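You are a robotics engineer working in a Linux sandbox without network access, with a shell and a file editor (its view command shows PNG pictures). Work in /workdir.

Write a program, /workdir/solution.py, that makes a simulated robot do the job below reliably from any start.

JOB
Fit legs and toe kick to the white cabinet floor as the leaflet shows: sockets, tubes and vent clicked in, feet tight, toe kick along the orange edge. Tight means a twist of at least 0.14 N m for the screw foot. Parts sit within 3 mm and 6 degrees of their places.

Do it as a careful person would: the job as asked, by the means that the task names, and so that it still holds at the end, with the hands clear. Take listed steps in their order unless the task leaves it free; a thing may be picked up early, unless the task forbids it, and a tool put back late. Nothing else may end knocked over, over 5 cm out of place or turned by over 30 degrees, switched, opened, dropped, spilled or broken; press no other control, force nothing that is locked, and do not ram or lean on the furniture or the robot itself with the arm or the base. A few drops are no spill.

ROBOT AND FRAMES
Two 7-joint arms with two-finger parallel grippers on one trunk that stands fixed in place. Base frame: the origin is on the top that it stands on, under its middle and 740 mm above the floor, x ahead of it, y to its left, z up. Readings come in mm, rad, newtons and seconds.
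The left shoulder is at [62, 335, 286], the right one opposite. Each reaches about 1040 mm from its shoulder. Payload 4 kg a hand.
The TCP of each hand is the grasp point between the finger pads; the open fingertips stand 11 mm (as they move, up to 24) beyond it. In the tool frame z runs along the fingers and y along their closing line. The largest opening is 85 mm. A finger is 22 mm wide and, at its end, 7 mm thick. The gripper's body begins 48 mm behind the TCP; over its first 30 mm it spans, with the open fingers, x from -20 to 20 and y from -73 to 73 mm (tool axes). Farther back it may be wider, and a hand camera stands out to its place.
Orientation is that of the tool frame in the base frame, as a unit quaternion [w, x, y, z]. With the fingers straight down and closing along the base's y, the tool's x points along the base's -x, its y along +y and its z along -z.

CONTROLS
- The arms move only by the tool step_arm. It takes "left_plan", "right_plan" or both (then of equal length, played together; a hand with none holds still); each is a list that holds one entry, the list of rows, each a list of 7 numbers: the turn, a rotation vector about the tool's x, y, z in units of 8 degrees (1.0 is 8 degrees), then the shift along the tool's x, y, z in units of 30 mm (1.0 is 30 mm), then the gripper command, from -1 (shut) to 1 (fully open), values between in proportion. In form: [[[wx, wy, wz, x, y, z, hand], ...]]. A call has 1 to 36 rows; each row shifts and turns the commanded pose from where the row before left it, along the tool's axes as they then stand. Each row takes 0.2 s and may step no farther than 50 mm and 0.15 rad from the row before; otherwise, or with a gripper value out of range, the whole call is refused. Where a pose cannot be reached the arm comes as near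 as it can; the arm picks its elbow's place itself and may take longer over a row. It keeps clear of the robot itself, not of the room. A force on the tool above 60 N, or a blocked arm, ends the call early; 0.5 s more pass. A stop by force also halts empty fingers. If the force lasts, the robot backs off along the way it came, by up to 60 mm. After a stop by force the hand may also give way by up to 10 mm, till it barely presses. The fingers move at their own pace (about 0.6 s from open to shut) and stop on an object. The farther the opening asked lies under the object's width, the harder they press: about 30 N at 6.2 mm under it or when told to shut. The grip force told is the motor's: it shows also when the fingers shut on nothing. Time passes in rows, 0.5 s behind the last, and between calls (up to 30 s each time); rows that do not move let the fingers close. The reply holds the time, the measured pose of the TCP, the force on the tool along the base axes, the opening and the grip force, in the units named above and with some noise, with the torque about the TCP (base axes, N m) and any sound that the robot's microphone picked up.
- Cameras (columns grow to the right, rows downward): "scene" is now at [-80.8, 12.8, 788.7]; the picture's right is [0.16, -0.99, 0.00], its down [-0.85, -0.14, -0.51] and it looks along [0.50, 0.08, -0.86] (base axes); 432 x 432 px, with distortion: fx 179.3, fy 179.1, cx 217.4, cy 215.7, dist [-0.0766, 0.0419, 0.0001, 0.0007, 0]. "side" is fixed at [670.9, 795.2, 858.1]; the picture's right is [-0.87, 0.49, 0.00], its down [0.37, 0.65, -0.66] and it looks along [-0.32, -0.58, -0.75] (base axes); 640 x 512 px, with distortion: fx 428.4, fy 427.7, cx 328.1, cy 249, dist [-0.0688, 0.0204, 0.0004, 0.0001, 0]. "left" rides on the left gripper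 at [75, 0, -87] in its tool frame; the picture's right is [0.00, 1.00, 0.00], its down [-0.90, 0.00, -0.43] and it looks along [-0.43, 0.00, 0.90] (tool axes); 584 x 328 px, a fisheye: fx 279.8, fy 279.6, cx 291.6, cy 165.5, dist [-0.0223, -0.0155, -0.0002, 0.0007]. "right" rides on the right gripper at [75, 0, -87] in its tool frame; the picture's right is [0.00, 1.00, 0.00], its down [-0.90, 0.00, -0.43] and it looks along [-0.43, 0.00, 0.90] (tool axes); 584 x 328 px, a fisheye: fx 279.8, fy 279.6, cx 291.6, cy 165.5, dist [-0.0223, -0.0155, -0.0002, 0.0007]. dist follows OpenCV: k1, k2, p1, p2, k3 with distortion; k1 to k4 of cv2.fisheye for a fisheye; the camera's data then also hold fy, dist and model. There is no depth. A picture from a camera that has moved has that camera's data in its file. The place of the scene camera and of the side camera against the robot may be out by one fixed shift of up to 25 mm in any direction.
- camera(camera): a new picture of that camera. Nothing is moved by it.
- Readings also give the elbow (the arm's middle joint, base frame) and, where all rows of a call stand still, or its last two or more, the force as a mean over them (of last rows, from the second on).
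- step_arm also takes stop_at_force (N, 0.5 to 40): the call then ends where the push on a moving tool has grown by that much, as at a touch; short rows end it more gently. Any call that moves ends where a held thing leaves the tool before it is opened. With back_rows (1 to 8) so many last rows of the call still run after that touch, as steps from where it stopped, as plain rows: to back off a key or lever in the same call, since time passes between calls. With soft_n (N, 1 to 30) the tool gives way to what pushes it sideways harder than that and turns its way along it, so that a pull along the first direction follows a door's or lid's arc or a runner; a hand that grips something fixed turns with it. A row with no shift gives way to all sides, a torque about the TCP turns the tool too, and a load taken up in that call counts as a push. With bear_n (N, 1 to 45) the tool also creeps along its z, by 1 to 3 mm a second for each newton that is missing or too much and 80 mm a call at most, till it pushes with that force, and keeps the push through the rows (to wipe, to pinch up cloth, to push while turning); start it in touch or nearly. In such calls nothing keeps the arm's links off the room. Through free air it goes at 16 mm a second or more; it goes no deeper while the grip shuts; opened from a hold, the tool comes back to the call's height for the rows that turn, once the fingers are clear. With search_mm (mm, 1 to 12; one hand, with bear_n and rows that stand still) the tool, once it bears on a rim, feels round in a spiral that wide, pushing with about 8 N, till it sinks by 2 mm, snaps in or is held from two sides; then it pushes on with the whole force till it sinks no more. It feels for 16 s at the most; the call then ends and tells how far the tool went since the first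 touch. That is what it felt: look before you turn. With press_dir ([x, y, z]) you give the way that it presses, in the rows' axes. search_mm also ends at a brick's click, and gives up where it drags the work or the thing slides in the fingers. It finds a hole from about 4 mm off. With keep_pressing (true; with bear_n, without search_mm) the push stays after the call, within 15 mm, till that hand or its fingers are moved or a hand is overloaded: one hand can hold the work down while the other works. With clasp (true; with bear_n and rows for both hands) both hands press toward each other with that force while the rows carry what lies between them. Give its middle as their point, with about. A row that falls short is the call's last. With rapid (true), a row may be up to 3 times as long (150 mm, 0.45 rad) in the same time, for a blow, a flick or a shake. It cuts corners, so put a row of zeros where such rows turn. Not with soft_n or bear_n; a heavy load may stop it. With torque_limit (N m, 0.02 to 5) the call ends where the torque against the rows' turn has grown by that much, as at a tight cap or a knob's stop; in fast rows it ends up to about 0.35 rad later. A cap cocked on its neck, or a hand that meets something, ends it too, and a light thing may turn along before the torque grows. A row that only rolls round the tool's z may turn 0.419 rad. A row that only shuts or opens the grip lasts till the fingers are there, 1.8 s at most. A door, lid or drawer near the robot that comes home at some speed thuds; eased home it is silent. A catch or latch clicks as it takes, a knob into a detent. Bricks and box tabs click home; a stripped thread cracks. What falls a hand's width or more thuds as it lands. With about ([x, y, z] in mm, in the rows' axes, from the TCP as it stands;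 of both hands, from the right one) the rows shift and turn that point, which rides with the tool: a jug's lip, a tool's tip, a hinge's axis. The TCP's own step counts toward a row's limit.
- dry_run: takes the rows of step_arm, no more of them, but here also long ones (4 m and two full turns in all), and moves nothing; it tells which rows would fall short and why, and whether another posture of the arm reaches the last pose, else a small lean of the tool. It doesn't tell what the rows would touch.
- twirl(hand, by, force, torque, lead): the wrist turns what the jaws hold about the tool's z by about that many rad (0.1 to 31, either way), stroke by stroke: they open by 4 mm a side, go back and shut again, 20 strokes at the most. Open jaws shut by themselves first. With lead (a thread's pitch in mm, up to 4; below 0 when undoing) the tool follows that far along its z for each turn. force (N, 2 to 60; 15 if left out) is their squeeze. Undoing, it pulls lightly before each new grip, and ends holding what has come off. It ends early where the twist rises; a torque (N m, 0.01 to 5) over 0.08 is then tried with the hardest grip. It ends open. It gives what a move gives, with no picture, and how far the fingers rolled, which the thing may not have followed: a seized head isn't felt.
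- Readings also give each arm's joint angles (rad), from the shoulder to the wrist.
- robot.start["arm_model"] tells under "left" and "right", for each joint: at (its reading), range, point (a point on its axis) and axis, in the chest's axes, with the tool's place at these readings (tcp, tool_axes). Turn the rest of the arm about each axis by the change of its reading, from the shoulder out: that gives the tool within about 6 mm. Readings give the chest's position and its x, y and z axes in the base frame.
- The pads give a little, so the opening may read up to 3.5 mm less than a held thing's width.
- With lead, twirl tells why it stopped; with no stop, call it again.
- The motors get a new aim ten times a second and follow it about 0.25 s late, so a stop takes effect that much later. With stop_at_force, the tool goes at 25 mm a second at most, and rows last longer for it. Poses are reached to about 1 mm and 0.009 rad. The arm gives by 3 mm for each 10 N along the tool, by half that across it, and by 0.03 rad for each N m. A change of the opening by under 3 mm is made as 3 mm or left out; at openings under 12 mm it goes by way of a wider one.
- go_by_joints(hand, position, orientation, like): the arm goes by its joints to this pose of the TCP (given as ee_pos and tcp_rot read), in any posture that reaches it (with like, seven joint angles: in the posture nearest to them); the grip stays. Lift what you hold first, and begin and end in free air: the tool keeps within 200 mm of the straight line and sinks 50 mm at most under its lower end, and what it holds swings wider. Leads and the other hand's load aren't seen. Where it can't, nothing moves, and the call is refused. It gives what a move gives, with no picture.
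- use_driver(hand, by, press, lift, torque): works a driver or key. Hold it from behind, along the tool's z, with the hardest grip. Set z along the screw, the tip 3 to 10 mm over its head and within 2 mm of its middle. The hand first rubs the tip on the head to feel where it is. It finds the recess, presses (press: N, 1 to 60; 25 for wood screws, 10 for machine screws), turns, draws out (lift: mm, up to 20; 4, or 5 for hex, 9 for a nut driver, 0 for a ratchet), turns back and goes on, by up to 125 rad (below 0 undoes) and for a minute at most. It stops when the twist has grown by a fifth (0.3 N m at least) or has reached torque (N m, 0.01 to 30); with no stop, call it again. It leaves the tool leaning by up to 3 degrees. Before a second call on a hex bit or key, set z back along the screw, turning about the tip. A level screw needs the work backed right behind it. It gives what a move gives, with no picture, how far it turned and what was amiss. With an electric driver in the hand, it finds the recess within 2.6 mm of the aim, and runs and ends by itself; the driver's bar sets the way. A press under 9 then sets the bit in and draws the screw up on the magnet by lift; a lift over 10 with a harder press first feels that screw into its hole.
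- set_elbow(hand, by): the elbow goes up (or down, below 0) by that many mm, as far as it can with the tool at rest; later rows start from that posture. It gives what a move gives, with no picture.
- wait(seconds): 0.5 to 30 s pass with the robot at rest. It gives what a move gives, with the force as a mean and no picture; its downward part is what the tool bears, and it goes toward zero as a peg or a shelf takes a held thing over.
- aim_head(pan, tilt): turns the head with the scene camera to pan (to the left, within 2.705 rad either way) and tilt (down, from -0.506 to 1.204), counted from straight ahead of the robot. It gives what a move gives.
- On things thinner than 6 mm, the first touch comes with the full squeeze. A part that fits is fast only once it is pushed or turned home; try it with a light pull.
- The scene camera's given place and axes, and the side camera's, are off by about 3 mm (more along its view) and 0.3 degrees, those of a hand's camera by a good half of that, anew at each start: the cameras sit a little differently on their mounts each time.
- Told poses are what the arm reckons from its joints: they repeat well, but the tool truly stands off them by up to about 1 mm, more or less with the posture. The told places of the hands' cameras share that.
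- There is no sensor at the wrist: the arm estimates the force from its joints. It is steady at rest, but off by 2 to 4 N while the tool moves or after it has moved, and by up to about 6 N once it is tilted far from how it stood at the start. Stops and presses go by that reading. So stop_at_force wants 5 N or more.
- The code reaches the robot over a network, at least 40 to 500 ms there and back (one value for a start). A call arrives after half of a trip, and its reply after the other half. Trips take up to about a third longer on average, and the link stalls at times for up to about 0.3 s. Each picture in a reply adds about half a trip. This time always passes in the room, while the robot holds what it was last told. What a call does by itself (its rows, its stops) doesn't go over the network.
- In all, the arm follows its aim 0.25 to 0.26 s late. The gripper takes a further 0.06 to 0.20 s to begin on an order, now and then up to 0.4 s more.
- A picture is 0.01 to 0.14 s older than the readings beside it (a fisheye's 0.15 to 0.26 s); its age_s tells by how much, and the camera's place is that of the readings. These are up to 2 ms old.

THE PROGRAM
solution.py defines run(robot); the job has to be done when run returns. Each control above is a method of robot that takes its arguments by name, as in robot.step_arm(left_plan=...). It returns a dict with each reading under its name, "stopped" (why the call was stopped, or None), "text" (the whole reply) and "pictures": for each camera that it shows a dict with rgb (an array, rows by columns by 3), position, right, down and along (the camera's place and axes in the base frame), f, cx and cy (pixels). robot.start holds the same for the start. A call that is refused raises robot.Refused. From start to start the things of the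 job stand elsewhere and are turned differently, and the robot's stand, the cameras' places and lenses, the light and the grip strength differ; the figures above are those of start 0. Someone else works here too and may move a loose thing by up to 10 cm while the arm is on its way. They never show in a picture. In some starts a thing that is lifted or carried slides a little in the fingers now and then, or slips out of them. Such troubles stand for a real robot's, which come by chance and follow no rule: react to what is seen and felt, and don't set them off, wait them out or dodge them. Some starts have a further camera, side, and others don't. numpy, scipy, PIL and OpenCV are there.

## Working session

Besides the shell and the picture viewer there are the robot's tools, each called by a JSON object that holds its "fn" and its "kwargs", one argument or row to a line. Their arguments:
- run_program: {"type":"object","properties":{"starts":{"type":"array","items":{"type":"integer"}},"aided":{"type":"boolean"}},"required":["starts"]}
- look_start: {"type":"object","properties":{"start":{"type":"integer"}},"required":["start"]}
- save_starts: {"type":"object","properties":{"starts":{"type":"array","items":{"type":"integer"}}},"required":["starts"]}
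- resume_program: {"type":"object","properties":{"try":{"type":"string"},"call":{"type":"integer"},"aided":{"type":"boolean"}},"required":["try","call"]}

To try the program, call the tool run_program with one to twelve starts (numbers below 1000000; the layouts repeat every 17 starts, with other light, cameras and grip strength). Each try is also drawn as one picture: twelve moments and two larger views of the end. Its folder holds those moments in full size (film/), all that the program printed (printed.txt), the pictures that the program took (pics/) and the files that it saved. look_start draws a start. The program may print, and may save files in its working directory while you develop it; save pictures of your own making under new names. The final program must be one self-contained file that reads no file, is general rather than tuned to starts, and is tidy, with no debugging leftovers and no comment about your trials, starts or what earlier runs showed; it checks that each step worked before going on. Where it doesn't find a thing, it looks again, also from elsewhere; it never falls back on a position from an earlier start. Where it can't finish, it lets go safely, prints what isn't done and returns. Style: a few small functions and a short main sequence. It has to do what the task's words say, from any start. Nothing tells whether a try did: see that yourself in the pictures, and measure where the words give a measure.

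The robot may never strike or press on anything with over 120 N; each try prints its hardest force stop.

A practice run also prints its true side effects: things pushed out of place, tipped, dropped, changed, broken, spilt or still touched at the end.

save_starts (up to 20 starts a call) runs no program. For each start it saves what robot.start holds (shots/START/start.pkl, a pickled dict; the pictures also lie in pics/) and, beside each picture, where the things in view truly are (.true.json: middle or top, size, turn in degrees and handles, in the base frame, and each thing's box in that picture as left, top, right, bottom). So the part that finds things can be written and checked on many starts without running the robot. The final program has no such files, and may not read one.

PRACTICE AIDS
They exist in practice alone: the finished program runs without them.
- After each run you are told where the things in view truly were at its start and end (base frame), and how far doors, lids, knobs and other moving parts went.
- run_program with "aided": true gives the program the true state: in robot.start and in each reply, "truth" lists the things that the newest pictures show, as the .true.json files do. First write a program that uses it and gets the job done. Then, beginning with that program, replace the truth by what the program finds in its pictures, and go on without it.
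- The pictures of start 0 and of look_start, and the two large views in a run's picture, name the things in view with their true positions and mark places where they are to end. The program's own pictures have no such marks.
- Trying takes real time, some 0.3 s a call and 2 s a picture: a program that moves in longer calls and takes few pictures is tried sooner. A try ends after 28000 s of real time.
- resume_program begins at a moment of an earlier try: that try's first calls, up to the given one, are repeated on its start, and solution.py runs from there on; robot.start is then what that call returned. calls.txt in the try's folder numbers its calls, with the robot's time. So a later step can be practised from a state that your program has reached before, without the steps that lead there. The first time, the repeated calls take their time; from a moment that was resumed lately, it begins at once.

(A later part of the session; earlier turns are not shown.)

```bash
cd /workdir && cat src/a_geom.py src/b_parts.py
```

```text
"""Fit sockets, clips, tubes, feet, toe kick and vent to the cabinet floor.

Lengths are in mm, poses are 4x4 matrices in the base frame, and angles given to frame() are in degrees.
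"""
from collections import namedtuple
from contextlib import suppress
from copy import copy
from dataclasses import dataclass, field
from functools import cached_property, lru_cache
from itertools import product

import cv2
import numpy as np
from numpy.linalg import inv, norm
from scipy.spatial.transform import Rotation

HANDS = ("left", "right")


class Trouble(Exception):
    """A step did not work out, and may be tried again."""


class Defeat(Exception):
    """The job cannot be finished."""


# ---------------------------------------------------------------- frames

def frame(x=0.0, y=0.0, z=0.0, yaw=0.0, pitch=0.0, roll=0.0):
    pose = np.eye(4)
    pose[:3, :3] = Rotation.from_euler("ZYX", [yaw, pitch, roll], degrees=True).as_matrix()
    pose[:3, 3] = x, y, z
    return pose


def apply(pose, points):
    """Carry points (n, 3) by one pose or by a stack of poses."""
    return points @ pose[..., :3, :3].swapaxes(-1, -2) + pose[..., None, :3, 3]


def shifted(pose, x=0.0, y=0.0, z=0.0):
    moved = pose.copy()
    moved[..., :3, 3] += x, y, z
    return moved


def turn_of(pose):
    return Rotation.from_matrix(pose[..., :3, :3]).as_rotvec()


def unit(vectors):
    return vectors / np.maximum(norm(vectors, axis=-1, keepdims=True), 1e-9)


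def lattice(*axes):
    return np.stack(np.meshgrid(*axes, indexing="ij"), -1)


# ---------------------------------------------------------------- solids

HOLLOW, DARK, LIGHT, METAL, WHITE, ROBOT = range(1, 7)


class Box(namedtuple("Box", "low high shade")):
    def edges(self, spacing, eye=None):
        """Points along the edges, and the edges' directions."""
        points, ways = [], []
        for axis in range(3):
            ticks = [[a, b] for a, b in zip(self.low, self.high)]
            count = int(np.ceil((self.high[axis] - self.low[axis]) / spacing))
            ticks[axis] = np.linspace(*ticks[axis], 2 * count + 1)[1::2]
            points.append(lattice(*ticks).reshape(-1, 3))
            ways.append(np.tile(np.eye(3)[axis], (4 * count, 1)))
        return np.vstack(points), np.vstack(ways)

    def skin(self, spacing):
        ticks = [np.linspace(a, b, int(np.ceil((b - a) / spacing)) + 1) for a, b in zip(self.low, self.high)]
        points = lattice(*ticks).reshape(-1, 3)
        return points[((points == self.low) | (points == self.high)).any(1)]

    def moved(self, pose):
        """The box at a pose that keeps its faces square to the axes."""
        return Box(*np.sort(apply(pose, np.array([self.low, self.high])), axis=0), self.shade)

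    def entry(self, eye, rays):
        """How far each ray goes before it meets the box."""
        a, b = (self.low - eye) / rays, (self.high - eye) / rays
        near, far = np.minimum(a, b).max(-1), np.maximum(a, b).min(-1)
        return np.where((near < far) & (far > 0), near, np.inf)


class Round(namedtuple("Round", "radius bore low high shade x y", defaults=(0.0, 0.0))):
    """A cylinder along z; hollow if the radius of its bore is above zero."""

    def edges(self, spacing, eye=None):
        """Points along the rims and the two outlines seen from the eye, and their directions."""
        points, ways = [], []
        for radius, z in product({self.radius, self.bore} - {0}, (self.low, self.high)):
            angles = np.linspace(0, 2 * np.pi, max(12, int(2 * np.pi * radius / spacing)), endpoint=False)
            points.append(np.c_[radius * np.cos(angles), radius * np.sin(angles), 0 * angles + z])
            ways.append(np.c_[-np.sin(angles), np.cos(angles), 0 * angles])
        if eye is not None:
            x, y = eye[0] - self.x, eye[1] - self.y
            half = np.arccos(min(1.0, self.radius / (np.hypot(x, y) + 1e-9)))
            heights = np.arange(self.low + spacing / 2, self.high, spacing)
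            for angle in np.arctan2(y, x) + np.array([-half, half]):
                points.append(lattice([self.radius * np.cos(angle)], [self.radius * np.sin(angle)], heights)[0, 0])
                ways.append(np.tile([0.0, 0.0, 1.0], (len(heights), 1)))
        return np.vstack(points) + [self.x, self.y, 0], np.vstack(ways)

    def skin(self, spacing):
        angles = np.linspace(0, 2 * np.pi, 4 * int(np.ceil(1.6 * self.radius / spacing)), endpoint=False)
        heights = np.linspace(self.low, self.high, int(np.ceil((self.high - self.low) / spacing)) + 1)
        angles, heights = lattice(angles, heights).reshape(-1, 2).T
        return np.c_[self.x + self.radius * np.cos(angles), self.y + self.radius * np.sin(angles), heights]

    def moved(self, pose):
        """The cylinder at a pose that keeps it upright."""
        x, y, z = apply(pose, np.array([[self.x, self.y, 0]]))[0]
        return self._replace(low=self.low + z, high=self.high + z, x=x, y=y)

    def entry(self, eye, rays):
        """How far each ray goes before it meets the cylinder."""
        offset, flat = eye[:2] - (self.x, self.y), rays[..., :2]
        square = (flat ** 2).sum(-1)
        middle = -(flat @ offset) / square
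        miss = offset @ offset - middle ** 2 * square
        outer, inner = (np.sqrt(np.maximum(r * r - miss, 0) / square) for r in (self.radius, self.bore))
        a, b = (self.low - eye[2]) / rays[..., 2], (self.high - eye[2]) / rays[..., 2]
        near, far = np.maximum(np.minimum(a, b), middle - outer), np.minimum(np.maximum(a, b), middle + outer)
        near = np.where(abs(near - middle) < inner, middle + inner, near)
        return np.where((near < far) & (far > 0), near, np.inf)


def box(xs, ys, zs, shade):
    return Box(*np.sort(np.array([xs, ys, zs], float)).T, shade)


# ---------------------------------------------------------------- the gripper

def tip_reach(width):
    """How far the fingertips stand beyond the TCP at this opening."""
    return 24 - 13 * (min(width, 85) / 85) ** 2.7


def finger_solids(width):
    tip, half = tip_reach(width), width / 2
    solids = []
    for side in (-1, 1):
        solids += [box((-11, 11), (side * half, side * (half + 7.5)), (tip - 38, tip), ROBOT),
                   box((-13, 13), (side * (half + 5), side * (half + 15)), (tip - 50, tip - 18), ROBOT),
                   box((-19, 19), (side * half, side * (half + 31)), (-50, tip - 42), ROBOT)]
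    return solids


def body_solids(width):
    """The links behind the fingers, which fold in as these close, and the housing with the camera."""
    half = min(73, width / 2 + 48)
    return [box((-20, 20), (-half, half), (-100, -48), ROBOT), box((-20, 20), (-73, 73), (-100, width / 4 - 69), ROBOT),
            box((-58, 66), (-40, 40), (-125, -79), ROBOT), box((64, 101), (-28, 28), (-118, -80), ROBOT),
            box((-46, 82), (-46, 46), (-185, -125), ROBOT)]


def grown(solid, margin):
    return Box(solid.low - margin, solid.high + margin, solid.shade)


@lru_cache(None)
def gripper_points(width, margin=0.0):
    """Points on the gripper in the tool frame; the body always has some room round it."""
    fingers = [grown(solid, margin).skin(6 if i % 3 == 0 else 14) for i, solid in enumerate(finger_solids(width))]
    return np.vstack(fingers + [grown(solid, 5 + margin).skin(24) for solid in body_solids(width)])


# ---------------------------------------------------------------- the parts

@dataclass(eq=False)
class Kind:
    """A sort of part, drawn as it stands when fitted, with z up and its lowest point at z = 0."""
    name: str
    solids: list
    leans: list                                 # (pitch, roll, whether it is unusual) of each way that it can rest
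    symmetry: int = 1                           # equal looks in a full turn about z; 0 for a round part
    pinches: list = field(default_factory=list)

    @cached_property
    def points(self):
        return np.vstack([solid.skin(5) for solid in self.solids])

    @cached_property
    def middle(self):
        return (self.points.min(0) + self.points.max(0)) / 2

    @cached_property
    def rests(self):
        """Its resting poses on the plane z = 0, with its middle over the origin."""
        rests = [frame(pitch=pitch, roll=roll) @ frame(*-self.middle) for pitch, roll, _ in self.leans]
        return [shifted(rest, z=-apply(rest, self.points)[:, 2].min()) for rest in rests]

    def yaws(self, rest, step):
        """The headings that look different in this resting pose."""
        if abs(rest[2, 2]) < 0.99:
            return np.arange(0, 360, step)
        return np.arange(0, 360 / self.symmetry, step) if self.symmetry else [0]

    @cached_property
    def grasps(self):
        """Tool poses in the part's frame, with the width and cost of each; only the part's looks tell them apart."""
        found = []
        for (origin, width, cost), tilt, side in product(self.pinches, range(-180, 180, 15), (0, 180)):
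            if not self.symmetry and (side or tilt and abs(origin[2, 1]) > 0.99):
                continue
            solids = finger_solids(width + 1.5) + body_solids(width)
            for depth in (9, 6.5, 4, 1.5):
                pose = origin @ frame(yaw=side) @ frame(pitch=tilt) @ frame(z=depth - tip_reach(width))
                points = apply(inv(pose), self.points)
                if not any(((points > s.low - [1, 0, 1]) & (points < s.high + [1, 0, 1])).all(1).any() for s in solids):
                    found.append((pose, width, cost + (9 - depth) / 12))
        return tuple(map(np.array, zip(*found)))

    def cast(self, eye, rays):
        """The depth and shade that rays from the eye meet, all in the part's frame."""
        depths = np.array([solid.entry(eye, rays + 1e-9) for solid in self.solids])
        depth = depths.min(0)
        return depth, np.where(depth < np.inf, np.array([solid.shade for solid in self.solids])[depths.argmin(0)], 0)


@dataclass(eq=False)
class Thing:
    kind: Kind
    pose: np.ndarray
    sure: bool = False      # whether it was set down here or has been looked at twice

    @property
    def middle(self):
        return apply(self.pose, self.kind.middle[None])[0]


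Pinch = namedtuple("Pinch", "pose width cost")      # origin between the pads, y along their closing line; cost of its use


def pinch(z, width, cost=0.0, y=0.0, yaw=0.0, roll=0.0):
    return Pinch(frame(0, y, z, yaw) @ frame(pitch=180) @ frame(roll=roll), width, cost)


SIGNS = list(product((-1, 1), repeat=2))
LEGS = [(59.0 * x, 125.0 * y) for x, y in SIGNS]    # the cabinet floor's x runs from its orange edge to its back
PEGS = [(13.5 * x, 13.5 * y) for x, y in SIGNS]
PANEL_TOP = 18.0

PANEL = Kind("cabinet floor", [box((-113, 113), (-180, 180), (0, PANEL_TOP), WHITE)]
             + [Round(3.7, 0, 17, PANEL_TOP + 0.01, HOLLOW, x + a, y + b) for x, y in LEGS for a, b in PEGS],
             [(0, 0, 0)], 2)
PANEL_FACE = box((-113, 113), (-180, 180), (PANEL_TOP, PANEL_TOP), WHITE).skin(30)
SOCKET = Kind("socket", [Round(24.9, 0, 11, 19.5, DARK), Round(21.2, 17.3, 19.5, 37, DARK),
                         Round(17.3, 0, 19.5, 36.9, HOLLOW)] + [Round(3.1, 0, 0, 11, DARK, *peg) for peg in PEGS],
              [(0, 0, 0), (102, 0, 1), (53, 0, 1), (180, 0, 1)], 0, [pinch(30, 42), pinch(15.5, 49, 2)])
CLIP = Kind("clip", [Round(29.3, 25, 0, 13.8, LIGHT), box((28.6, 31.4), (-13, 13), (0, 28), LIGHT),
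                     box((31.4, 45.5), (-13, 13), (0, 3.7), LIGHT), box((45.5, 48.3), (-13, 13), (0, 22), LIGHT),
                     box((47.2, 50.4), (-13, 13), (22, 28), LIGHT)],
            [(0, 0, 0), (194, 0, 1), (20, 90, 1), (20, -90, 1)], 1,
            [pinch(9, 58.5, abs(yaw) / 150, yaw=yaw) for yaw in range(-45, 46, 15)])
TUBE = Kind("tube", [Round(15.4, 0, 0, 63, DARK), Round(15.7, 11.5, 63, 75, LIGHT), Round(11.5, 0, 63, 74.9, HOLLOW)],
            [(0, 0, 0), (90, 0, 0), (180, 0, 1)], 0,
            [pinch(46, 31), pinch(58, 31, 0.3), pinch(68, 31, 0.8), pinch(30, 31, 0.5), pinch(9, 31, 1.2),
             pinch(37.5, 75, 0.5, roll=90)])
FOOT = Kind("foot", [Round(9.2, 0, 0, 32, DARK), Round(25.3, 0, 32, 42.5, DARK), Round(19.3, 0, 42.5, 43.4, LIGHT)],
            [(0, 0, 0), (63, 0, 1), (90, 0, 1), (180, 0, 1)], 0, [pinch(37.5, 50.5)])
BOARD = Kind("toe kick", [box((-6, 6), (-175, 175), (0, 50), DARK)]
             + [box((-6, 6), (54.5 * y, 175 * y), (50, 88), DARK) for y in (-1, 1)], [(0, 0, 0)], 2,
             [pinch(38, 12, yaw=90)])
VENT = Kind("vent", [box((-6, 6), (-54.5, 54.5), (0, 38), METAL)]
            + [box((6.5 * x, 9.5 * x), (48 * y, 60.5 * y), (0, 38), METAL) for x, y in SIGNS],
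            [(0, 0, 0), (90, 0, 0), (0, 90, 1)], 2,
            [pinch(22, 12, abs(y) / 30, y, 90) for y in (-30, 0, 30)]
            + [pinch(19, 38, 0.3, y, 90, 90) for y in (-30, 0, 30)])
```

```bash
cd /workdir && cat src/c_arm.py src/f_plan.py
```

```text
# ---------------------------------------------------------------- the arms

class Arm:
    """Kinematics of one arm. Its joints turn about z, y, z, y, z, y, z when it stands straight up."""

    def __init__(self, start, hand):
        model = start["arm_model"][hand]
        chest, tool = frame(*start["chest position"]), frame(*model["tcp"])
        chest[:3, :3] = np.transpose(start["chest axes"])
        tool[:3, :3] = Rotation.from_matrix(np.transpose(model["tool_axes"])).as_matrix()
        self.hand, self.limits, self.at = hand, np.array(model["range"]), np.array(model["at"])
        self.tool, self.points = chest @ tool, apply(chest, np.array(model["point"]))
        self.axes = unit(np.array(model["axis"]) @ chest[:3, :3].T)
        self.tool, self.points, self.axes = self.forward(np.zeros(7))
        self.at = np.zeros(7)
        self.shoulder = self.points[1]

    def forward(self, angles):
        """Tool pose, joint places and joint axes for one posture or a stack of them."""
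        vectors = (angles - self.at)[..., None] * self.axes
        turns = Rotation.from_rotvec(vectors.reshape(-1, 3)).as_matrix().reshape(*angles.shape, 3, 3)
        pose = np.zeros(angles.shape[:-1] + (4, 4)) + np.eye(4)
        points, axes = [], []
        for i in range(7):
            points.append(pose[..., :3, :3] @ self.points[i] + pose[..., :3, 3])
            axes.append(pose[..., :3, :3] @ self.axes[i])
            pose[..., :3, :3] = pose[..., :3, :3] @ turns[..., i, :, :]
            pose[..., :3, 3] = points[-1] - pose[..., :3, :3] @ self.points[i]
        return pose @ self.tool, np.stack(points, -2), np.stack(axes, -2)

    def follow(self, goals, angles, rounds=6):
        """Postures near the given ones that reach the goals, and which of them are good."""
        for _ in range(rounds):
            poses, points, axes = self.forward(angles)
            error = np.c_[(goals - poses)[:, :3, 3] / 300, turn_of(goals @ inv(poses))]
            jacobian = np.concatenate([np.cross(axes, poses[:, None, :3, 3] - points) / 300, axes], -1)
            square = jacobian.swapaxes(1, 2) @ jacobian + 2e-4 * np.eye(6)
            angles = angles + np.clip(jacobian @ np.linalg.solve(square, error[..., None]), -0.4, 0.4)[..., 0]
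        within = (angles > self.limits[:, 0] + 0.06) & (angles < self.limits[:, 1] - 0.06)
        return angles, within.all(1) & (abs(error).max(1) < 0.004) & (angles[:, 3] > 0.3)

    def reach(self, goals, swivel=0.0):
        """Elbow-up postures for the goals with the third joint at about swivel, and which are good."""
        upper, fore = norm(self.points[3] - self.shoulder), norm(self.points[5] - self.points[3])
        wrist = goals[:, :3, 3] - norm(self.tool[:3, 3] - self.points[5]) * goals[:, :3, 2] - self.shoulder
        bend = np.arccos(np.clip(((wrist ** 2).sum(1) - upper ** 2 - fore ** 2) / (2 * upper * fore), -1, 1))
        ahead, aside = fore * np.sin(bend) * np.cos(swivel), fore * np.sin(bend) * np.sin(swivel)
        out = np.sqrt(np.maximum(wrist[:, 0] ** 2 + wrist[:, 1] ** 2 - aside ** 2, 1))
        pan = np.arctan2(wrist[:, 1], wrist[:, 0]) - np.arctan2(aside, out)
        lean = np.arctan2(out, wrist[:, 2]) - np.arctan2(ahead, upper + fore * np.cos(bend))
        signs = np.sign(self.axes[:, 1:].sum(1))
        angles = np.c_[pan, lean, swivel + 0 * pan, bend, np.zeros((len(goals), 3))]
        straight = self.forward(angles * signs)[0][:, :3, :3] @ self.tool[:3, :3].T
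        rest = straight.swapaxes(1, 2) @ goals[:, :3, :3] @ self.tool[:3, :3].T
        flip = np.where(rest[:, 0, 2] < -0.3 * abs(rest[:, 1, 2]), -1, 1)
        angles[:, 4] = np.arctan2(flip * rest[:, 1, 2], flip * rest[:, 0, 2])
        angles[:, 5] = flip * np.arccos(np.clip(rest[:, 2, 2], -1, 1))
        angles[:, 6] = np.arctan2(flip * rest[:, 2, 1], -flip * rest[:, 2, 0])
        return self.follow(goals, (angles * signs + np.pi) % (2 * np.pi) - np.pi, 4)

    def spine(self, angles):
        """Points along the middle of the links, from above the shoulder to the gripper's body."""
        poses, joints, _ = self.forward(angles)
        knots = [joints[..., 1, :], joints[..., 3, :], joints[..., 5, :], poses[..., :3, 3]]
        shares = ((0.45, 0.6, 0.8, 1.0), (0.2, 0.4, 0.6, 0.8, 1.0), (0.2, 0.4, 0.6, 0.8))
        return np.stack([a + share * (b - a) for a, b, some in zip(knots, knots[1:], shares) for share in some], -2)

    def skeleton(self, angles):
        """The spine of one posture, from the shoulder on."""
        spine = self.spine(angles)
        return np.vstack([self.shoulder, (self.shoulder + spine[0]) / 2, spine])


class Relief:
    """Heights of everything on the table, on a grid."""

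    CELL, CORNER, SHAPE = 2.0, np.array([-240.0, -900.0]), (560, 900)

    def __init__(self, heights, things):
        self.heights = heights.copy()
        for thing in things:
            for solid in thing.kind.solids:
                points = apply(thing.pose, solid.skin(8))
                cells = np.round((points[:, :2] - self.CORNER) / self.CELL).astype(np.int32)[:, ::-1]
                layer = cv2.fillConvexPoly(np.zeros_like(heights), cv2.convexHull(cells), points[:, 2].max())
                self.heights = np.maximum(self.heights, layer)
        self.heights = cv2.dilate(self.heights, np.ones((3, 3)))

    @classmethod
    def cells(cls):
        return cls.CORNER + cls.CELL * lattice(*map(np.arange, cls.SHAPE))

    def height(self, points):
        cells = np.clip(np.round((points[..., :2] - self.CORNER) / self.CELL), 0, np.array(self.SHAPE) - 1).astype(int)
        return self.heights[cells[..., 0], cells[..., 1]]

    def clearance(self, poses, points):
        """For each pose, the least height of the points above what lies under them."""
        chunks = (apply(poses[i:i + 500], points) for i in range(0, len(poses), 500))
        return np.concatenate([np.zeros(0)] + [(c[..., 2] - self.height(c)).min(-1) for c in chunks])


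class Robot:
    """The robot's controls, with the newest readings kept at hand."""

    def __init__(self, controls):
        self.controls, self.reading = controls, controls.start
        self.arms = {hand: Arm(controls.start, hand) for hand in HANDS}
        self.opening = {hand: 85.0 for hand in HANDS}
        self.clicks = 0

    def call(self, control, **arguments):
        """Run a control and return why it was stopped, or None."""
        reply = getattr(self.controls, control)(**arguments)
        self.reading = {**self.reading, **reply}
        self.clicks += any(word in str(reply.get("heard")) for word in ("snap", "click"))
        return reply["stopped"]

    def pose(self, hand):
        pose = frame(*self.reading[hand + "_ee_pos"])
        pose[:3, :3] = Rotation.from_quat(np.roll(self.reading[hand + "_tcp_rot"], -1)).as_matrix()
        return pose

    def angles(self, hand):
        return np.array(self.reading[hand + "_joint angles"])

    def skeleton(self, hand):
        return self.arms[hand].skeleton(self.angles(hand))

    def width(self, hand):
        return self.reading[hand + "_width"]

    def force(self, hand):
        return np.array(self.reading[hand + "_ft_force"])

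    def rows(self, hand, steps, **options):
        plan = [[*map(float, step), self.opening[hand] / 42.5 - 1] for step in steps]
        return self.call("step_arm", **{hand + "_plan": [plan]}, **options)

    def move(self, hand, goal, stride=25.0, **options):
        """Take the tool straight to the goal, by at most stride a row."""
        change = inv(self.pose(hand)) @ goal
        turn, shift = turn_of(change), change[:3, 3]
        count = int(np.clip(np.ceil(max(norm(shift) / stride, norm(turn) / 0.12)), 1, 36))
        shifts = Rotation.from_rotvec(np.outer(np.arange(count) / count, -turn)).apply(shift / count)
        return self.rows(hand, [(*np.degrees(turn / count) / 8, *step / 30) for step in shifts], **options)

    def reach(self, hand, goal, stride, force):
        """Move to the goal unless the tool touches something with this force on the way; returns whether it has."""
        stopped = self.move(hand, goal, stride, stop_at_force=force)
        if not stopped and norm((self.pose(hand) - goal)[:3, 3]) > 6:
            raise Trouble("the arm fell short")
        return bool(stopped)

    def nudge(self, hand, x=0.0, y=0.0, z=0.0, stride=25.0, **options):
        return self.move(hand, shifted(self.pose(hand), x, y, z), stride, **options)

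    def press(self, hand, force, **options):
        """Bear straight down with this force for a while."""
        return self.rows(hand, np.zeros((8, 6)), bear_n=force, press_dir=(-self.pose(hand)[2, :3]).tolist(), **options)

    def grip(self, hand, opening):
        self.opening[hand] = float(np.clip(opening, 0, 85))
        self.rows(hand, np.zeros((2, 6)))

    def swing(self, hand, angles):
        """Go to a posture by the joints, in pieces that keep the tool near a straight line."""
        postures = np.linspace(self.angles(hand), angles, 21)
        poses = self.arms[hand].forward(postures)[0]
        places = poses[:, :3, 3]
        bow = norm(places - np.linspace(places[0], places[-1], 21), axis=1).max()
        if bow < 150 and places[:, 2].min() > min(places[0, 2], places[-1, 2]) - 30:
            quaternion = np.roll(Rotation.from_matrix(poses[-1, :3, :3]).as_quat(), 1)
            try:
                return self.call("go_by_joints", hand=hand, position=places[-1].tolist(),
                                 orientation=quaternion.tolist(), like=angles.tolist())
            except self.controls.Refused:
                if abs(postures[-1] - postures[0]).max() < 0.5:
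                    return self.move(hand, poses[-1])
        return self.swing(hand, postures[10]) or self.swing(hand, angles)


def other(hand):
    return HANDS[hand == "left"]


def link_room(arm, postures, relief, neighbour):
    """For each posture, the room that the links have to spare over the table's load and from the other arm's skeleton."""
    spine = arm.spine(postures)
    hull = spine[:, :-2, None] + 56 * np.array([[1, 0, 0], [-1, 0, 0], [0, 1, 0], [0, -1, 0], [0, 0, -1]])
    apart = norm(spine[:, :, None] - neighbour, axis=-1).min((1, 2))
    return np.minimum((hull[..., 2] - relief.height(hull)).min((1, 2)), apart - 150)


class Paths:
    """Ways for an arm between two postures on which the gripper and its load, the cloud, pass freely."""

    def __init__(self, arm, start, goal, relief, cloud, neighbour):
        self.arm, self.ends, self.relief, self.cloud, self.neighbour = arm, np.array([start, goal]), relief, cloud, neighbour
        self.room_at_ends = self.room(self.ends)

    def room(self, postures):
        return np.array([self.relief.clearance(self.arm.forward(postures)[0], self.cloud) - 20,
                         link_room(self.arm, postures, self.relief, self.neighbour)])

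    def free(self, a, b):
        """Whether the straight way is free; near an end that lacks room itself, as much may be lacking."""
        postures = np.linspace(a, b, int(abs(b - a).max() / 0.02) + 2)
        gain = [[[100]], [[40]]] * abs(postures[:, None] - self.ends).max(-1)
        return (self.room(postures) >= np.minimum((self.room_at_ends[:, None] - 1 + gain).min(-1), 0)).all()

    def exits(self, end):
        """Routes that begin at this end: none at all, and straight up."""
        goals = np.array([shifted(self.arm.forward(end)[0], z=z) for z in (50, 110, 200, 320)])
        postures, good = self.arm.follow(goals, np.tile(end, (len(goals), 1)), 10)
        return [[end]] + [[end, posture] for posture in postures[good] if self.free(end, posture)]

    def shortened(self, route):
        last = next(i for i in range(len(route) - 1, 0, -1) if i == 1 or self.free(route[0], route[i]))
        return [route[last]] + (self.shortened(route[last:]) if last < len(route) - 1 else [])

    def shortest(self):
        """The postures to go through, or None. Routes are grown at random from both ends till some meet."""
        if self.free(*self.ends):
            return [self.ends[1]]
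        trees, random = [self.exits(end) for end in self.ends], np.random.default_rng(0)
        pairs, low, high = list(product(*trees)), *(self.arm.limits + [0.1, -0.1]).T
        for spread in np.linspace(0.3, 1.2, 25):
            pairs.sort(key=lambda pair: (norm(np.diff(pair[0] + pair[1][::-1], axis=0), axis=1) + 0.4).sum())
            for ahead, behind in pairs:
                if self.free(ahead[-1], behind[-1]):
                    return self.shortened(ahead + behind[::-1])
            pairs = []
            for side in 40 * [0, 1]:
                aim = self.ends[0] + random.uniform() * (self.ends[1] - self.ends[0])
                aim = np.clip(aim + spread * random.normal(size=7) * [0.6, 0.6, 0.5, 0.5, 0.5, 0.6, 1], low, high)
                route = min(trees[side], key=lambda near: norm(near[-1] - aim))
                via = route[-1] + (aim - route[-1]) * min(1, random.uniform(0.2, 1.2) / norm(aim - route[-1]))
                if self.free(route[-1], via):
                    trees[side].append(route + [via])
                    nearest = min(trees[1 - side], key=lambda far: norm(far[-1] - via))
                    pairs += [(route + [via], far)[::1 - 2 * side] for far in (nearest, *trees[1 - side][:3])]
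        return None

# ---------------------------------------------------------------- choosing grasps

HOVER = 70.0


def opening_for(width):
    return min(85.0, width + 10)


def hover_over(tools):
    """The poses from which the tool comes down, with the part staying between the pads."""
    across = tools[..., :3, 1]
    hovers = tools.copy()
    hovers[..., :3, 3] += HOVER * unit(np.array([0, 0, 1]) - across * across[..., 2:])
    return hovers


def postures_for(arm, tools, relief, neighbour):
    """For each tool pose, a posture at the hover from which the arm can come down, and its cost (inf if none)."""
    postures, costs = np.zeros((len(tools), 7)), np.full(len(tools), np.inf)
    for swivel in (0.0, 0.7, -0.7, 1.3, -1.3):
        todo = np.flatnonzero(np.isinf(costs) & (norm(tools[:, :3, 3] - 310 * tools[:, :3, 2] - arm.shoulder, axis=1) < 735))
        if not len(todo):
            break
        low, good = arm.reach(tools[todo], swivel)
        if not good.any():
            continue
        todo, low = todo[good], low[good]
        high, good = arm.follow(hover_over(tools[todo]), low, 4)
        good &= abs(high - low).max(1) < 0.9
        good &= np.minimum(link_room(arm, low, relief, neighbour), link_room(arm, high, relief, neighbour)) > 0
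        room = np.minimum(*(np.minimum(q - arm.limits[:, 0], arm.limits[:, 1] - q).min(1) for q in (low, high)))
        strain = 0.3 * abs(swivel) + 3 * np.maximum(0.3 - room, 0) + 2 * np.maximum(0.6 - low[:, 3], 0)
        postures[todo[good]], costs[todo[good]] = high[good], strain[good]
    return postures, costs


def tool_costs(tools, widths, relief, least=0.8):
    """What speaks against these tool poses round a resting part: leaning and tight room; inf if they don't fit."""
    costs = np.full(len(tools), np.inf)
    lean, roll = np.arccos(np.clip(-tools[:, 2, 2], -1, 1)), abs(tools[:, 2, 1])
    for width in np.unique(widths):
        todo = np.flatnonzero((widths == width) & (lean < 1.35) & (roll < 0.52))
        cloud = np.vstack([gripper_points(opening_for(width))] + [tip.skin(8) for tip in finger_solids(width + 4)[::3]])
        for points in (cloud[::9], cloud):
            todo = todo[relief.clearance(tools[todo], points) > least]
        todo = todo[relief.clearance(hover_over(tools[todo]), cloud[::3]) > 10]
        roomy = gripper_points(opening_for(width), 6.0)
        roomy = roomy[roomy[:, 2] < tip_reach(width) - 12]
        tight = relief.clearance(tools[todo], roomy) < 0
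        costs[todo] = 0.8 * lean[todo] ** 2 + 2 * roll[todo] + 0.6 * tight
    return costs


Options = namedtuple("Options", "costs tools postures")     # each by pose, grasp and spin


def options(kind, poses, relief, arms, grasp=None):
    """For each hand: what it costs to hold the part at each pose by each grasp, at each spin about its axis.

    arms: for each hand, its arm and the skeleton of the other one. grasp: the only one to consider, with some leniency.
    """
    holds, widths = kind.grasps[:2] if grasp is None else (grasp.hold[None], np.array([grasp.width]))
    spins = np.array([frame(yaw=yaw) for yaw in np.arange(0, 360, 360 / (kind.symmetry or 24))])
    tools = np.array(poses)[:, None, None] @ spins @ holds[:, None]
    flat = tools.reshape(-1, 4, 4)
    common = tool_costs(flat, np.broadcast_to(widths[:, None], tools.shape[:3]).ravel(), relief, -2 if grasp else 0.8)
    fitting, found = np.isfinite(common), {}
    for hand, (arm, neighbour) in arms.items():
        costs, postures = common.copy(), np.zeros((len(flat), 7))
        postures[fitting], strain = postures_for(arm, flat[fitting], relief, neighbour)
        costs[fitting] += strain
        found[hand] = Options(costs.reshape(tools.shape[:3]), tools, postures.reshape(*tools.shape[:3], 7))
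    return found


def may_fit_with(kind, holds, widths):
    """Which grasps will do for fitting the part, not just for moving it."""
    upright = -holds[:, 2, 2]
    if kind is SOCKET:      # the camera has to see the pegs
        sight = unit(apply(holds, np.array([[75.0, 0, -87]]))[:, 0])
        return (widths < 45) & (upright > 0.6) & (sight[:, 2] < 0.8)
    if kind is FOOT:        # the wrist has to turn it
        return upright > 0.995
    if kind is VENT:
        return (widths < 20) & (abs(holds[:, 1, 3]) < 12) & (upright > 0.85)
    return upright > {TUBE: 0.45, CLIP: 0.8, BOARD: 0.9}[kind]
```

```bash
cd /workdir && cat src/d_vision.py src/e_find.py
```

```text
# ---------------------------------------------------------------- seeing

MAST = [box((-132, 66), (-34, 34), (70, 108), ROBOT), Round(46, 0, 0, 75, ROBOT)] + [
    box((-40 - 0.235 * z, 20 - 0.235 * z), (-28, 28), (108 + z, 148 + z), ROBOT) for z in range(0, 400, 40)]


LEVELS = {0: (1, 1), HOLLOW: (0.15, 0.15), DARK: (0.15, 0.5), LIGHT: (0.7, 2.0), METAL: (0.55, 2.0), WHITE: (1.5, 2.4)}  # side, top


def ramp(values, zero, one):
    return np.clip((values - zero) / (one - zero), 0, 1)


def robot_clouds(robot):
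    """Clouds of points, each round a convex piece of the robot."""
    clouds = [solid.skin(20) for solid in MAST]
    ball = 56 * unit(box((-1, 1), (-1, 1), (-1, 1), ROBOT).skin(1))
    for hand, arm in robot.arms.items():
        clouds += [apply(robot.pose(hand), cloud) for cloud in finger_clouds(robot.width(hand))]
        clouds.append(Round(50, 0, 0, arm.shoulder[2] + 55, ROBOT, *arm.points[0, :2]).skin(30))
        spine = robot.skeleton(hand)[:-3]
        clouds += [np.vstack([a + ball, b + ball]) for a, b in zip(spine, spine[1:])]
    return clouds


def finger_clouds(width):
    clouds = [solid.skin(8) for solid in finger_solids(width)]
    for i, side in ((2, -1), (5, 1)):
        clouds[i] = np.vstack([clouds[i] - [0, 0, 7], box((-18, 18), (20 * side, 72 * side), (-90, -66), ROBOT).skin(8)])
    return clouds + [box((-36, 36), (-40, 40), (-100, -82), ROBOT).skin(8)]


class View:
    """A picture from a hand's fisheye camera."""

    def __init__(self, picture, hand, hidden, panel=None):
        """hidden: clouds of points, each round a convex piece of the robot."""
        self.hand, self.picture, self.hidden = hand, picture, hidden
        self.pose = frame(*picture["position"])
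        self.pose[:3, :3] = np.transpose([picture["right"], picture["down"], picture["along"]])
        self.pose[:3, :3] = Rotation.from_matrix(self.pose[:3, :3]).as_matrix()
        red, green, blue = cv2.split(picture["rgb"].astype(np.float32))
        tint = green - (red + blue) / 2
        table = (tint > 0.12 * green) & (green > np.maximum(blue, 40))
        level, cast = (np.median(green[table]), np.median(tint[table])) if table.sum() > 2000 else (100.0, 20.0)
        self.level, self.tint, self.warmth = green / level, tint / cast, (red - blue) / level
        self.lay_panel(panel)

    @property
    def eye(self):
        return self.pose[:3, 3]

    def project(self, points):
        x, y, z = np.moveaxis((points - self.eye) @ self.pose[:3, :3], -1, 0)
        radius = np.hypot(x, y) + 1e-9
        angle = np.minimum(np.arctan2(radius, z), 1.45)
        scale = angle * np.polyval([*self.picture["dist"][::-1], 1], angle ** 2) / radius
        lens = self.picture
        return np.stack([lens["f"] * x * scale + lens["cx"], lens["fy"] * y * scale + lens["cy"]], -1)

    def covered(self, clouds):
        mask = np.zeros(self.level.shape, np.uint8)
        for cloud in clouds:
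            ahead = cloud[unit(cloud - self.eye) @ self.pose[:3, 2] > 0.15]
            if len(ahead) > 2:
                cv2.fillConvexPoly(mask, cv2.convexHull(np.round(self.project(ahead)).astype(np.int32)), 1)
        return mask

    @cached_property
    def free(self):
        """1 where the picture shows the room, 0 at its rim and where the robot is in the way."""
        rows, columns = np.indices(self.level.shape)
        inside = np.hypot(columns - self.picture["cx"], rows - self.picture["cy"]) < 0.96 * self.picture["f"]
        return (inside & (cv2.dilate(self.covered(self.hidden), np.ones((5, 5))) == 0)).astype(np.float32)

    def hide(self, cloud):
        self.free *= cv2.dilate(self.covered([cloud]), np.ones((7, 7))) == 0

    def close_up(self):
        """The same view for what the hand holds, which only its own fingers can hide."""
        view = copy(self)
        view.hidden = [cloud for cloud in self.hidden if norm(cloud.mean(0) - self.eye) < 150]
        vars(view).pop("free", None)
        return view

    def lay_panel(self, panel):
        """Note where the cabinet floor's top lies in the picture."""
        self.on_panel = self.covered([] if panel is None else [apply(panel, PANEL_FACE)]).astype(np.float32)
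        vars(self).pop("classes", None)

    @cached_property
    def classes(self):
        """How far each pixel is ground (table or cabinet floor), dark or light, and whether it counts."""
        ground = ramp(self.tint / np.maximum(self.level, 0.05), 0.35, 0.65) * ramp(self.level, 0.28, 0.45)
        seen = self.on_panel * self.free > 0
        if seen.sum() > 500:
            ground = np.maximum(ground, seen * ramp(self.level / np.percentile(self.level[seen], 70), 0.8, 0.9))
        rest = (1 - ground) * ramp(abs(self.warmth) / np.maximum(self.level, 0.5), 0.45, 0.25)
        light = ramp(self.level, 0.65, 0.95)
        classes = np.dstack([ground, rest * (1 - light), rest * light, np.ones_like(light)])
        return (classes * self.free[..., None]).astype(np.float32)


def sample(image, pixels):
    return cv2.remap(image, pixels.astype(np.float32), None, cv2.INTER_LINEAR)


def expected_level(view, kind, pose, points):
    """How bright the view should be in line with these points of the part's frame; the table is 1."""
    eye = apply(inv(pose), view.eye[None])[0]
    rays = unit(points - eye + np.array([[0, 0, 0], [0.013, 0.007, 0], [0, 0.005, 0.011], [-0.004, 0.012, -0.006]])[:, None])
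    depths, shades = kind.cast(eye, rays)
    hits = rays * np.minimum(depths, 1e4)[..., None]
    normals = np.linalg.svd((hits - hits.mean(0)).swapaxes(0, 1))[2][:, 2]
    upward = ramp(-np.sign((normals * rays[0]).sum(1)) * (normals @ pose[2, :3]), 0.1, 0.9)
    side, top = np.transpose([LEVELS[shade] for shade in shades[0]])
    backdrop = 1 + 1.3 * (kind.name != PANEL.name) * sample(view.on_panel, view.project(apply(pose, points))[None])[0]
    return np.where(shades[0], side + upward * (top - side), backdrop)


def outline(view, kind, pose):
    """Points of the part at which the view should show an edge, ways across it, and the step in brightness."""
    eye = apply(inv(pose), view.eye[None])[0]
    spacing = norm(eye - kind.middle) / 70
    points, ways = (np.vstack(some) for some in zip(*(solid.edges(spacing, eye) for solid in kind.solids)))
    across = unit(np.cross(ways, points - eye))
    before, after = (expected_level(view, kind, pose, points + 0.15 * side * across) for side in (-1, 1))
    shown = (abs(np.log(after / before)) > 0.5) & (sample(view.free, view.project(apply(pose, points))[None])[0] > 0.99)
    return points[shown], across[shown], (after - before)[shown]


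def edge_profiles(view, kind, place, values, offsets):
    """Edge strength across each point of the outline, and how each value moves those points, in pixels."""
    pose = place(view, values)
    points, across, steps = outline(view, kind, pose)
    if not len(points):
        return np.zeros((0, len(offsets))), np.zeros((0, len(values)))
    pixels = view.project(apply(pose, points))
    normals = unit(view.project(apply(pose, points + 0.1 * across)) - pixels)
    moves = [((view.project(apply(place(view, values + 0.01 * step), points)) - pixels) * normals).sum(1) / 0.01
             for step in np.eye(len(values))]
    normals = normals[:, None]
    line, sideways = pixels[:, None] + offsets[:, None] * normals, normals[..., ::-1] * [1, -1]
    rise = sum(way * sample(view.level, line + 0.7 * way * normals + side * sideways)
               for way, side in product((-1, 1), (-1, 0, 1))) / 3
    strength = np.maximum(rise * np.sign(steps)[:, None], 0) / (abs(steps)[:, None] + 0.15)
    return strength * (sample(view.free, line) > 0.99), np.transpose(moves)


def fit(views, kind, place, spread, start=None):
    """Lay the part's outline on the edges in the views.

    place(view, values) gives its pose; spread tells how far from zero each value may well be.
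    Returns the values, the share of the outline that lies on edges, and the values' uncertainty.
    """
    spread = np.array(spread, float)
    values = np.zeros(len(spread)) if start is None else np.array(start, float)
    random = np.random.default_rng(0)
    for stage in range(4):
        span = 6 if stage or start is not None else 40
        offsets = np.arange(-span, span + 0.1, 0.5)
        strength, moves = map(np.vstack, zip(*(edge_profiles(view, kind, place, values, offsets) for view in views)))
        if len(moves) < 12:
            return values, 0.0, spread
        change = np.zeros(len(values))
        for scale in (1.0, 0.4, 0.15) if span > 6 else ():
            tries = change + scale * spread * random.normal(size=(1500, len(values))) * (np.arange(1500)[:, None] > 0)
            blurred = cv2.GaussianBlur(strength, (0, 1), 1 + 2 * scale)
            columns = np.clip(np.round(2 * (tries @ moves.T + span)).astype(int), 0, len(offsets) - 1)
            merit = (blurred / (blurred + 0.12))[np.arange(len(moves)), columns].mean(1)
            change = tries[np.argmax(merit - 0.008 * ((tries / spread) ** 2).sum(1))]
        for window in (2.0, 1.5, 1.2, 1.0, 1.0, 1.0, 1.0, 1.0):
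            nearby = np.exp(-0.5 * ((offsets - (moves @ change)[:, None]) / window) ** 2)
            energy = (nearby * strength ** 2).sum(1) + 1e-9
            found = (nearby * strength ** 2) @ offsets / energy
            trust = energy / (energy + 0.012 * nearby.sum(1)) / (1 + ((found - moves @ change) / (0.5 * window)) ** 2)
            stiffness = moves.T @ (trust[:, None] * moves) + np.diag(spread ** -2.0)
            change = np.linalg.solve(stiffness, moves.T @ (trust * found) - values / spread ** 2)
        values = values + change
    return values, float((trust > 0.3).mean()), np.sqrt(np.diag(inv(stiffness)))


def fit_resting(views, thing, spread=(3, 3, 5)):
    """The thing's pose slid and turned on its support to suit the views, and how well it then suits them."""
    middle, pose = thing.middle, thing.pose
    turns = len(thing.kind.yaws(pose, 30)) > 1

    def place(view, values):
        return frame(*middle + values[[0, 1, 3]], yaw=values[2] * turns) @ frame(*-middle) @ pose

    values, share, _ = fit(views, thing.kind, place, [*spread, 3 if thing.kind is BOARD and len(views) > 1 else 1e-3])
    return place(None, values), share


def fit_held(view, kind, tool, hold, spread):
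    """The tool's pose in the held part's frame, as the view shows it."""
    def place(view, values):
        return shifted(tool, *values[:3]) @ frame(pitch=values[3]) @ inv(hold) @ frame(yaw=values[4])

    return inv(place(None, fit([view], kind, place, spread)[0])) @ tool


def peg_turn(view, tool, hold):
    """By how many degrees a held socket must be turned to have its pegs where the view shows them."""
    pose = tool @ inv(hold)
    eye = apply(inv(pose), view.eye[None])[0]
    points = lattice(np.arange(-40, 40, 0.5), np.arange(-40, 40, 0.5), [0.0])[:, :, 0]
    pixels = view.project(apply(pose, points))
    shown = np.isinf(Round(25.6, 0, 10.7, 37, DARK).entry(eye, unit(points - eye))) & (sample(view.free, pixels) > 0.99)
    darkness = ramp(sample(view.level, pixels), 0.6, 0.35) * shown
    usual = cv2.blur(darkness, (41, 41)) / (cv2.blur(1.0 * shown, (41, 41)) + 1e-6)
    evidence = darkness * -np.log(np.clip(usual, 0.2, 1)) - (1 - darkness)      # a dark backdrop says nothing
    shown &= abs(norm(points, axis=-1) - 22) < 9

    def merit(turn):
        back = frame(yaw=-turn)
        spot = apply(back, eye[None])[0]
        return evidence[shown][SOCKET.cast(spot, unit(apply(back, points[shown]) - spot))[1] > 0].sum()

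    rough = frame(yaw=-max(range(-44, 46, 2), key=merit)) @ hold
    return np.degrees(turn_of(hold @ inv(fit_held(view, SOCKET, tool, rough, (1, 1, 0.3, 0.01, 3))))[2])


def chamfer_is_down(view, pose):
    """Whether the lead-in chamfer of a vent lying on its face is where the pose has it, at the bottom."""
    eye = apply(inv(pose), view.eye[None])[0]
    face = lattice([-6.5 * np.sign(eye[0])], np.sign(eye[1]) * np.arange(57, 59.6, 0.5), np.arange(1, 37.1, 0.25))[0]
    levels = sample(view.level, view.project(apply(pose, face))).mean(0)
    steps = abs(levels[4:] - levels[:-4])
    return steps[2:14].max() > steps[-14:-2].max()


def calibrate(views, panel):
    """The cabinet floor's pose, and for each hand the shift and turn that its camera's told pose needs."""
    def correction(hand, values):
        x, y, z, *angles = values[3:].reshape(2, 6)[HANDS.index(hand)]
        return frame(x, y, z, *angles)

    def place(view, values):
        pose = panel @ frame(values[0], values[1], 0, values[2])
        return pose if view is None else view.pose @ inv(correction(view.hand, values)) @ inv(view.pose) @ pose

    values, _, _ = fit(views, PANEL, place, [3, 3, 1] + 2 * [2, 2, 2, 0.25, 0.25, 0.25], np.zeros(15))
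    return place(None, values), {hand: correction(hand, values) for hand in HANDS}


# ---------------------------------------------------------------- finding things

PIXEL = 3.0
EVIDENCE = {0: (1, -0.6, -0.6), HOLLOW: (-1, 1, -1), DARK: (-1, 1, -1), LIGHT: (-1, -0.3, 1), METAL: (-0.7, 0.3, 1),
            WHITE: (-1, -1, 1)}   # what ground, dark and light say for a shade; 0 is the margin round a part


def level_points(cells, z):
    return np.concatenate([cells, (z + 0 * cells[..., 0])[..., None]], -1)


@lru_cache(None)
def stencil(kind, rest, yaw):
    """The part as seen from above: for each layer of height, what each cell says for it."""
    pose = frame(yaw=yaw) @ kind.rests[rest]
    reach = np.ceil(abs(apply(pose, kind.points)[:, :2]).max(0) / PIXEL) + 3
    cells = level_points(PIXEL * lattice(*(np.arange(-n, n + 1) for n in reach)), 0)
    eye = apply(inv(pose), np.array([[0, 0, 1e5]]))[0]
    depth, shades = kind.cast(eye, unit(apply(inv(pose), cells) - eye))
    heights = np.where(shades, 1e5 - depth, -1).astype(np.float32)
    heights = np.where(shades, heights, cv2.dilate(heights, np.ones((5, 5))))
    shades[shades == HOLLOW] = DARK if kind is not PANEL else WHITE
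    weights = np.zeros(shades.shape + (3,), np.float32)
    for shade in np.unique(shades):
        group = (shades == shade) & (heights >= 0)
        weights[group] = np.array(EVIDENCE[shade]) / group.sum() / len(np.unique(shades))
    layers = 8 * np.round(heights / 8)
    return {z: weights * (layers == z)[..., None] for z in np.unique(layers[heights >= 0])}


def best_views(views, thing, count=3):
    """The views that show the thing largest, from above and with the least in the way."""
    def merit(view):
        sight = view.eye - thing.middle
        shown = sample(view.free, view.project(apply(thing.pose, thing.kind.points[::7]))[None]).mean()
        return shown ** 2 * sight[2] ** 2 / norm(sight) ** 4
    merits = np.array([merit(view) for view in views])
    return [views[i] for i in np.argsort(-merits)[:count] if merits[i] > 0.15 * merits.max()]


def support_under(panel, points):
    """The height of the table or the cabinet floor under the points."""
    if panel is None:
        return np.zeros(points.shape[:-1])
    return PANEL_TOP * (abs((points[..., :2] - panel[:2, 3]) @ panel[:2, :2]) < (113, 180)).all(-1)


class Search:
    """A search for parts in a stretch of the table, in the views laid over each other at several heights."""

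    def __init__(self, views, panel, low=(-100, -790), high=(760, 790)):
        self.views, self.layers = views, {}
        self.cells = lattice(*(np.arange(a, b, PIXEL) for a, b in zip(low, high)))
        self.support = support_under(panel, self.cells)

    def layer(self, z):
        if z not in self.layers:
            points, total = level_points(self.cells, self.support + z), 1e-4
            for view in self.views:
                distance = norm(view.eye - points, axis=-1)
                weight = ((view.eye[2] - points[..., 2]) / distance) ** 6 * (400 / distance) ** 2
                total = total + weight[..., None] * sample(view.classes, view.project(points))
            self.layers[z] = (total[..., :3] / (total[..., 3:] + 0.02)).astype(np.float32)
        return self.layers[z]

    def scores(self, kind, rest, yaw):
        total = 0
        for z, weights in stencil(kind, rest, yaw).items():
            rows, columns = np.array(weights.shape[:2]) // 2
            layer = cv2.copyMakeBorder(self.layer(z), rows, rows, columns, columns, cv2.BORDER_CONSTANT)
            total = total + cv2.matchTemplate(layer, weights, cv2.TM_CCORR)
        return total

    def find(self, kind, count, barred=False, doubt=0.0):
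        """Likely places of the part as (merit, thing), up to count for each resting pose.

        barred: cells to leave out. doubt: what an unusual resting pose loses in merit; None leaves those out.
        """
        large, found = np.ptp(kind.points, axis=0).max() > 200, []
        for rest, (_, _, unusual) in enumerate(kind.leans):
            if unusual and doubt is None:
                continue
            yaws = kind.yaws(kind.rests[rest], 5 if large else 15)
            scores = np.array([self.scores(kind, rest, yaw) for yaw in yaws])
            best = np.where(barred, -1, scores.max(0))
            for _ in range(count):
                cell = np.unravel_index(best.argmax(), best.shape)
                if best[cell] < 0.25:
                    break
                pose = frame(*self.cells[cell], self.support[cell], yaws[scores[:, cell[0], cell[1]].argmax()])
                thing = Thing(kind, pose @ kind.rests[rest])
                views = best_views(self.views, thing)
                for spread in ((5, 5, 2) if large else (3, 3, 7), (1.5, 1.5, 1.5)):
                    thing.pose, share = fit_resting(views, thing, spread)
                found.append((best[cell] + share - (doubt if unusual else 0), thing))
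                best[norm(self.cells - self.cells[cell], axis=-1) < 28] = -1
        return sorted(found, key=lambda entry: -entry[0])


def footprint(thing, cells, margin):
    """Which cells of an even grid lie under the thing, or within the margin of it."""
    size = cells[1, 0, 0] - cells[0, 0, 0]
    mask = np.zeros(cells.shape[:2], np.uint8)
    corners = np.round((apply(thing.pose, thing.kind.points)[:, :2] - cells[0, 0]) / size).astype(np.int32)
    cv2.fillConvexPoly(mask, cv2.convexHull(corners[:, ::-1].copy()), 1)
    return cv2.dilate(mask, disc(margin / size)) > 0


def disc(radius):
    return cv2.getStructuringElement(cv2.MORPH_ELLIPSE, (2 * round(radius) + 1,) * 2)


def overlap(a, b):
    """Whether two things cannot both be where they are thought to be."""
    def depth(one, two):
        points = apply(inv(two.pose) @ one.pose, np.vstack([one.kind.middle, one.kind.points]))
        return (np.ptp(two.kind.points, axis=0) / 2 - abs(points - two.kind.middle)).min(1).max()
    return norm(a.middle - b.middle) < 220 and max(depth(a, b), depth(b, a)) > 7


def alike(a, b):
    return a.kind is b.kind and norm(a.middle - b.middle) < 8 and abs(a.pose[2, 2] - b.pose[2, 2]) < 0.2


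def orange_side_first(views, panel):
    """The cabinet floor's pose, turned so that the orange edge lies toward its -x."""
    def orange(x):
        edge = apply(panel, lattice([x - 2, x, x + 2], np.arange(-70, 71, 10), [9, PANEL_TOP]).reshape(1, -1, 3))
        return sum((sample(view.warmth * view.free, view.project(edge)) > 0.8).sum() for view in views)
    return panel if orange(-113) >= orange(113) else panel @ frame(yaw=180)


def bare_cells(views, panel):
    """Which cells of the relief some view shows as bare table or cabinet floor."""
    cells = Relief.cells()
    points = level_points(cells, support_under(panel, cells) + 2)
    bare = np.zeros(Relief.SHAPE, bool)
    for view in views:
        steep = unit(view.eye - points)[..., 2] > 0.6
        bare |= steep & (sample(view.classes[..., 0].copy(), view.project(points)) > 0.6)
    return bare


def table_and_leaflet(bare):
    """The cells of the table, and those under the leaflet: the one wide thing on it that is not the cabinet floor."""
    def filled(mask):
        count, labels, stats, _ = cv2.connectedComponentsWithStats(mask)
        if count < 2:
            return mask > 0
        largest = cv2.findNonZero((labels == 1 + stats[1:, cv2.CC_STAT_AREA].argmax()).astype(np.uint8))
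        return cv2.fillConvexPoly(np.zeros_like(mask), cv2.convexHull(largest), 1) > 0

    table = filled(cv2.morphologyEx(bare.astype(np.uint8), cv2.MORPH_OPEN, disc(3)))
    hidden = (table & ~bare).astype(np.uint8)
    return table, filled(cv2.morphologyEx(hidden, cv2.MORPH_OPEN, np.ones((45, 130), np.uint8)))
```

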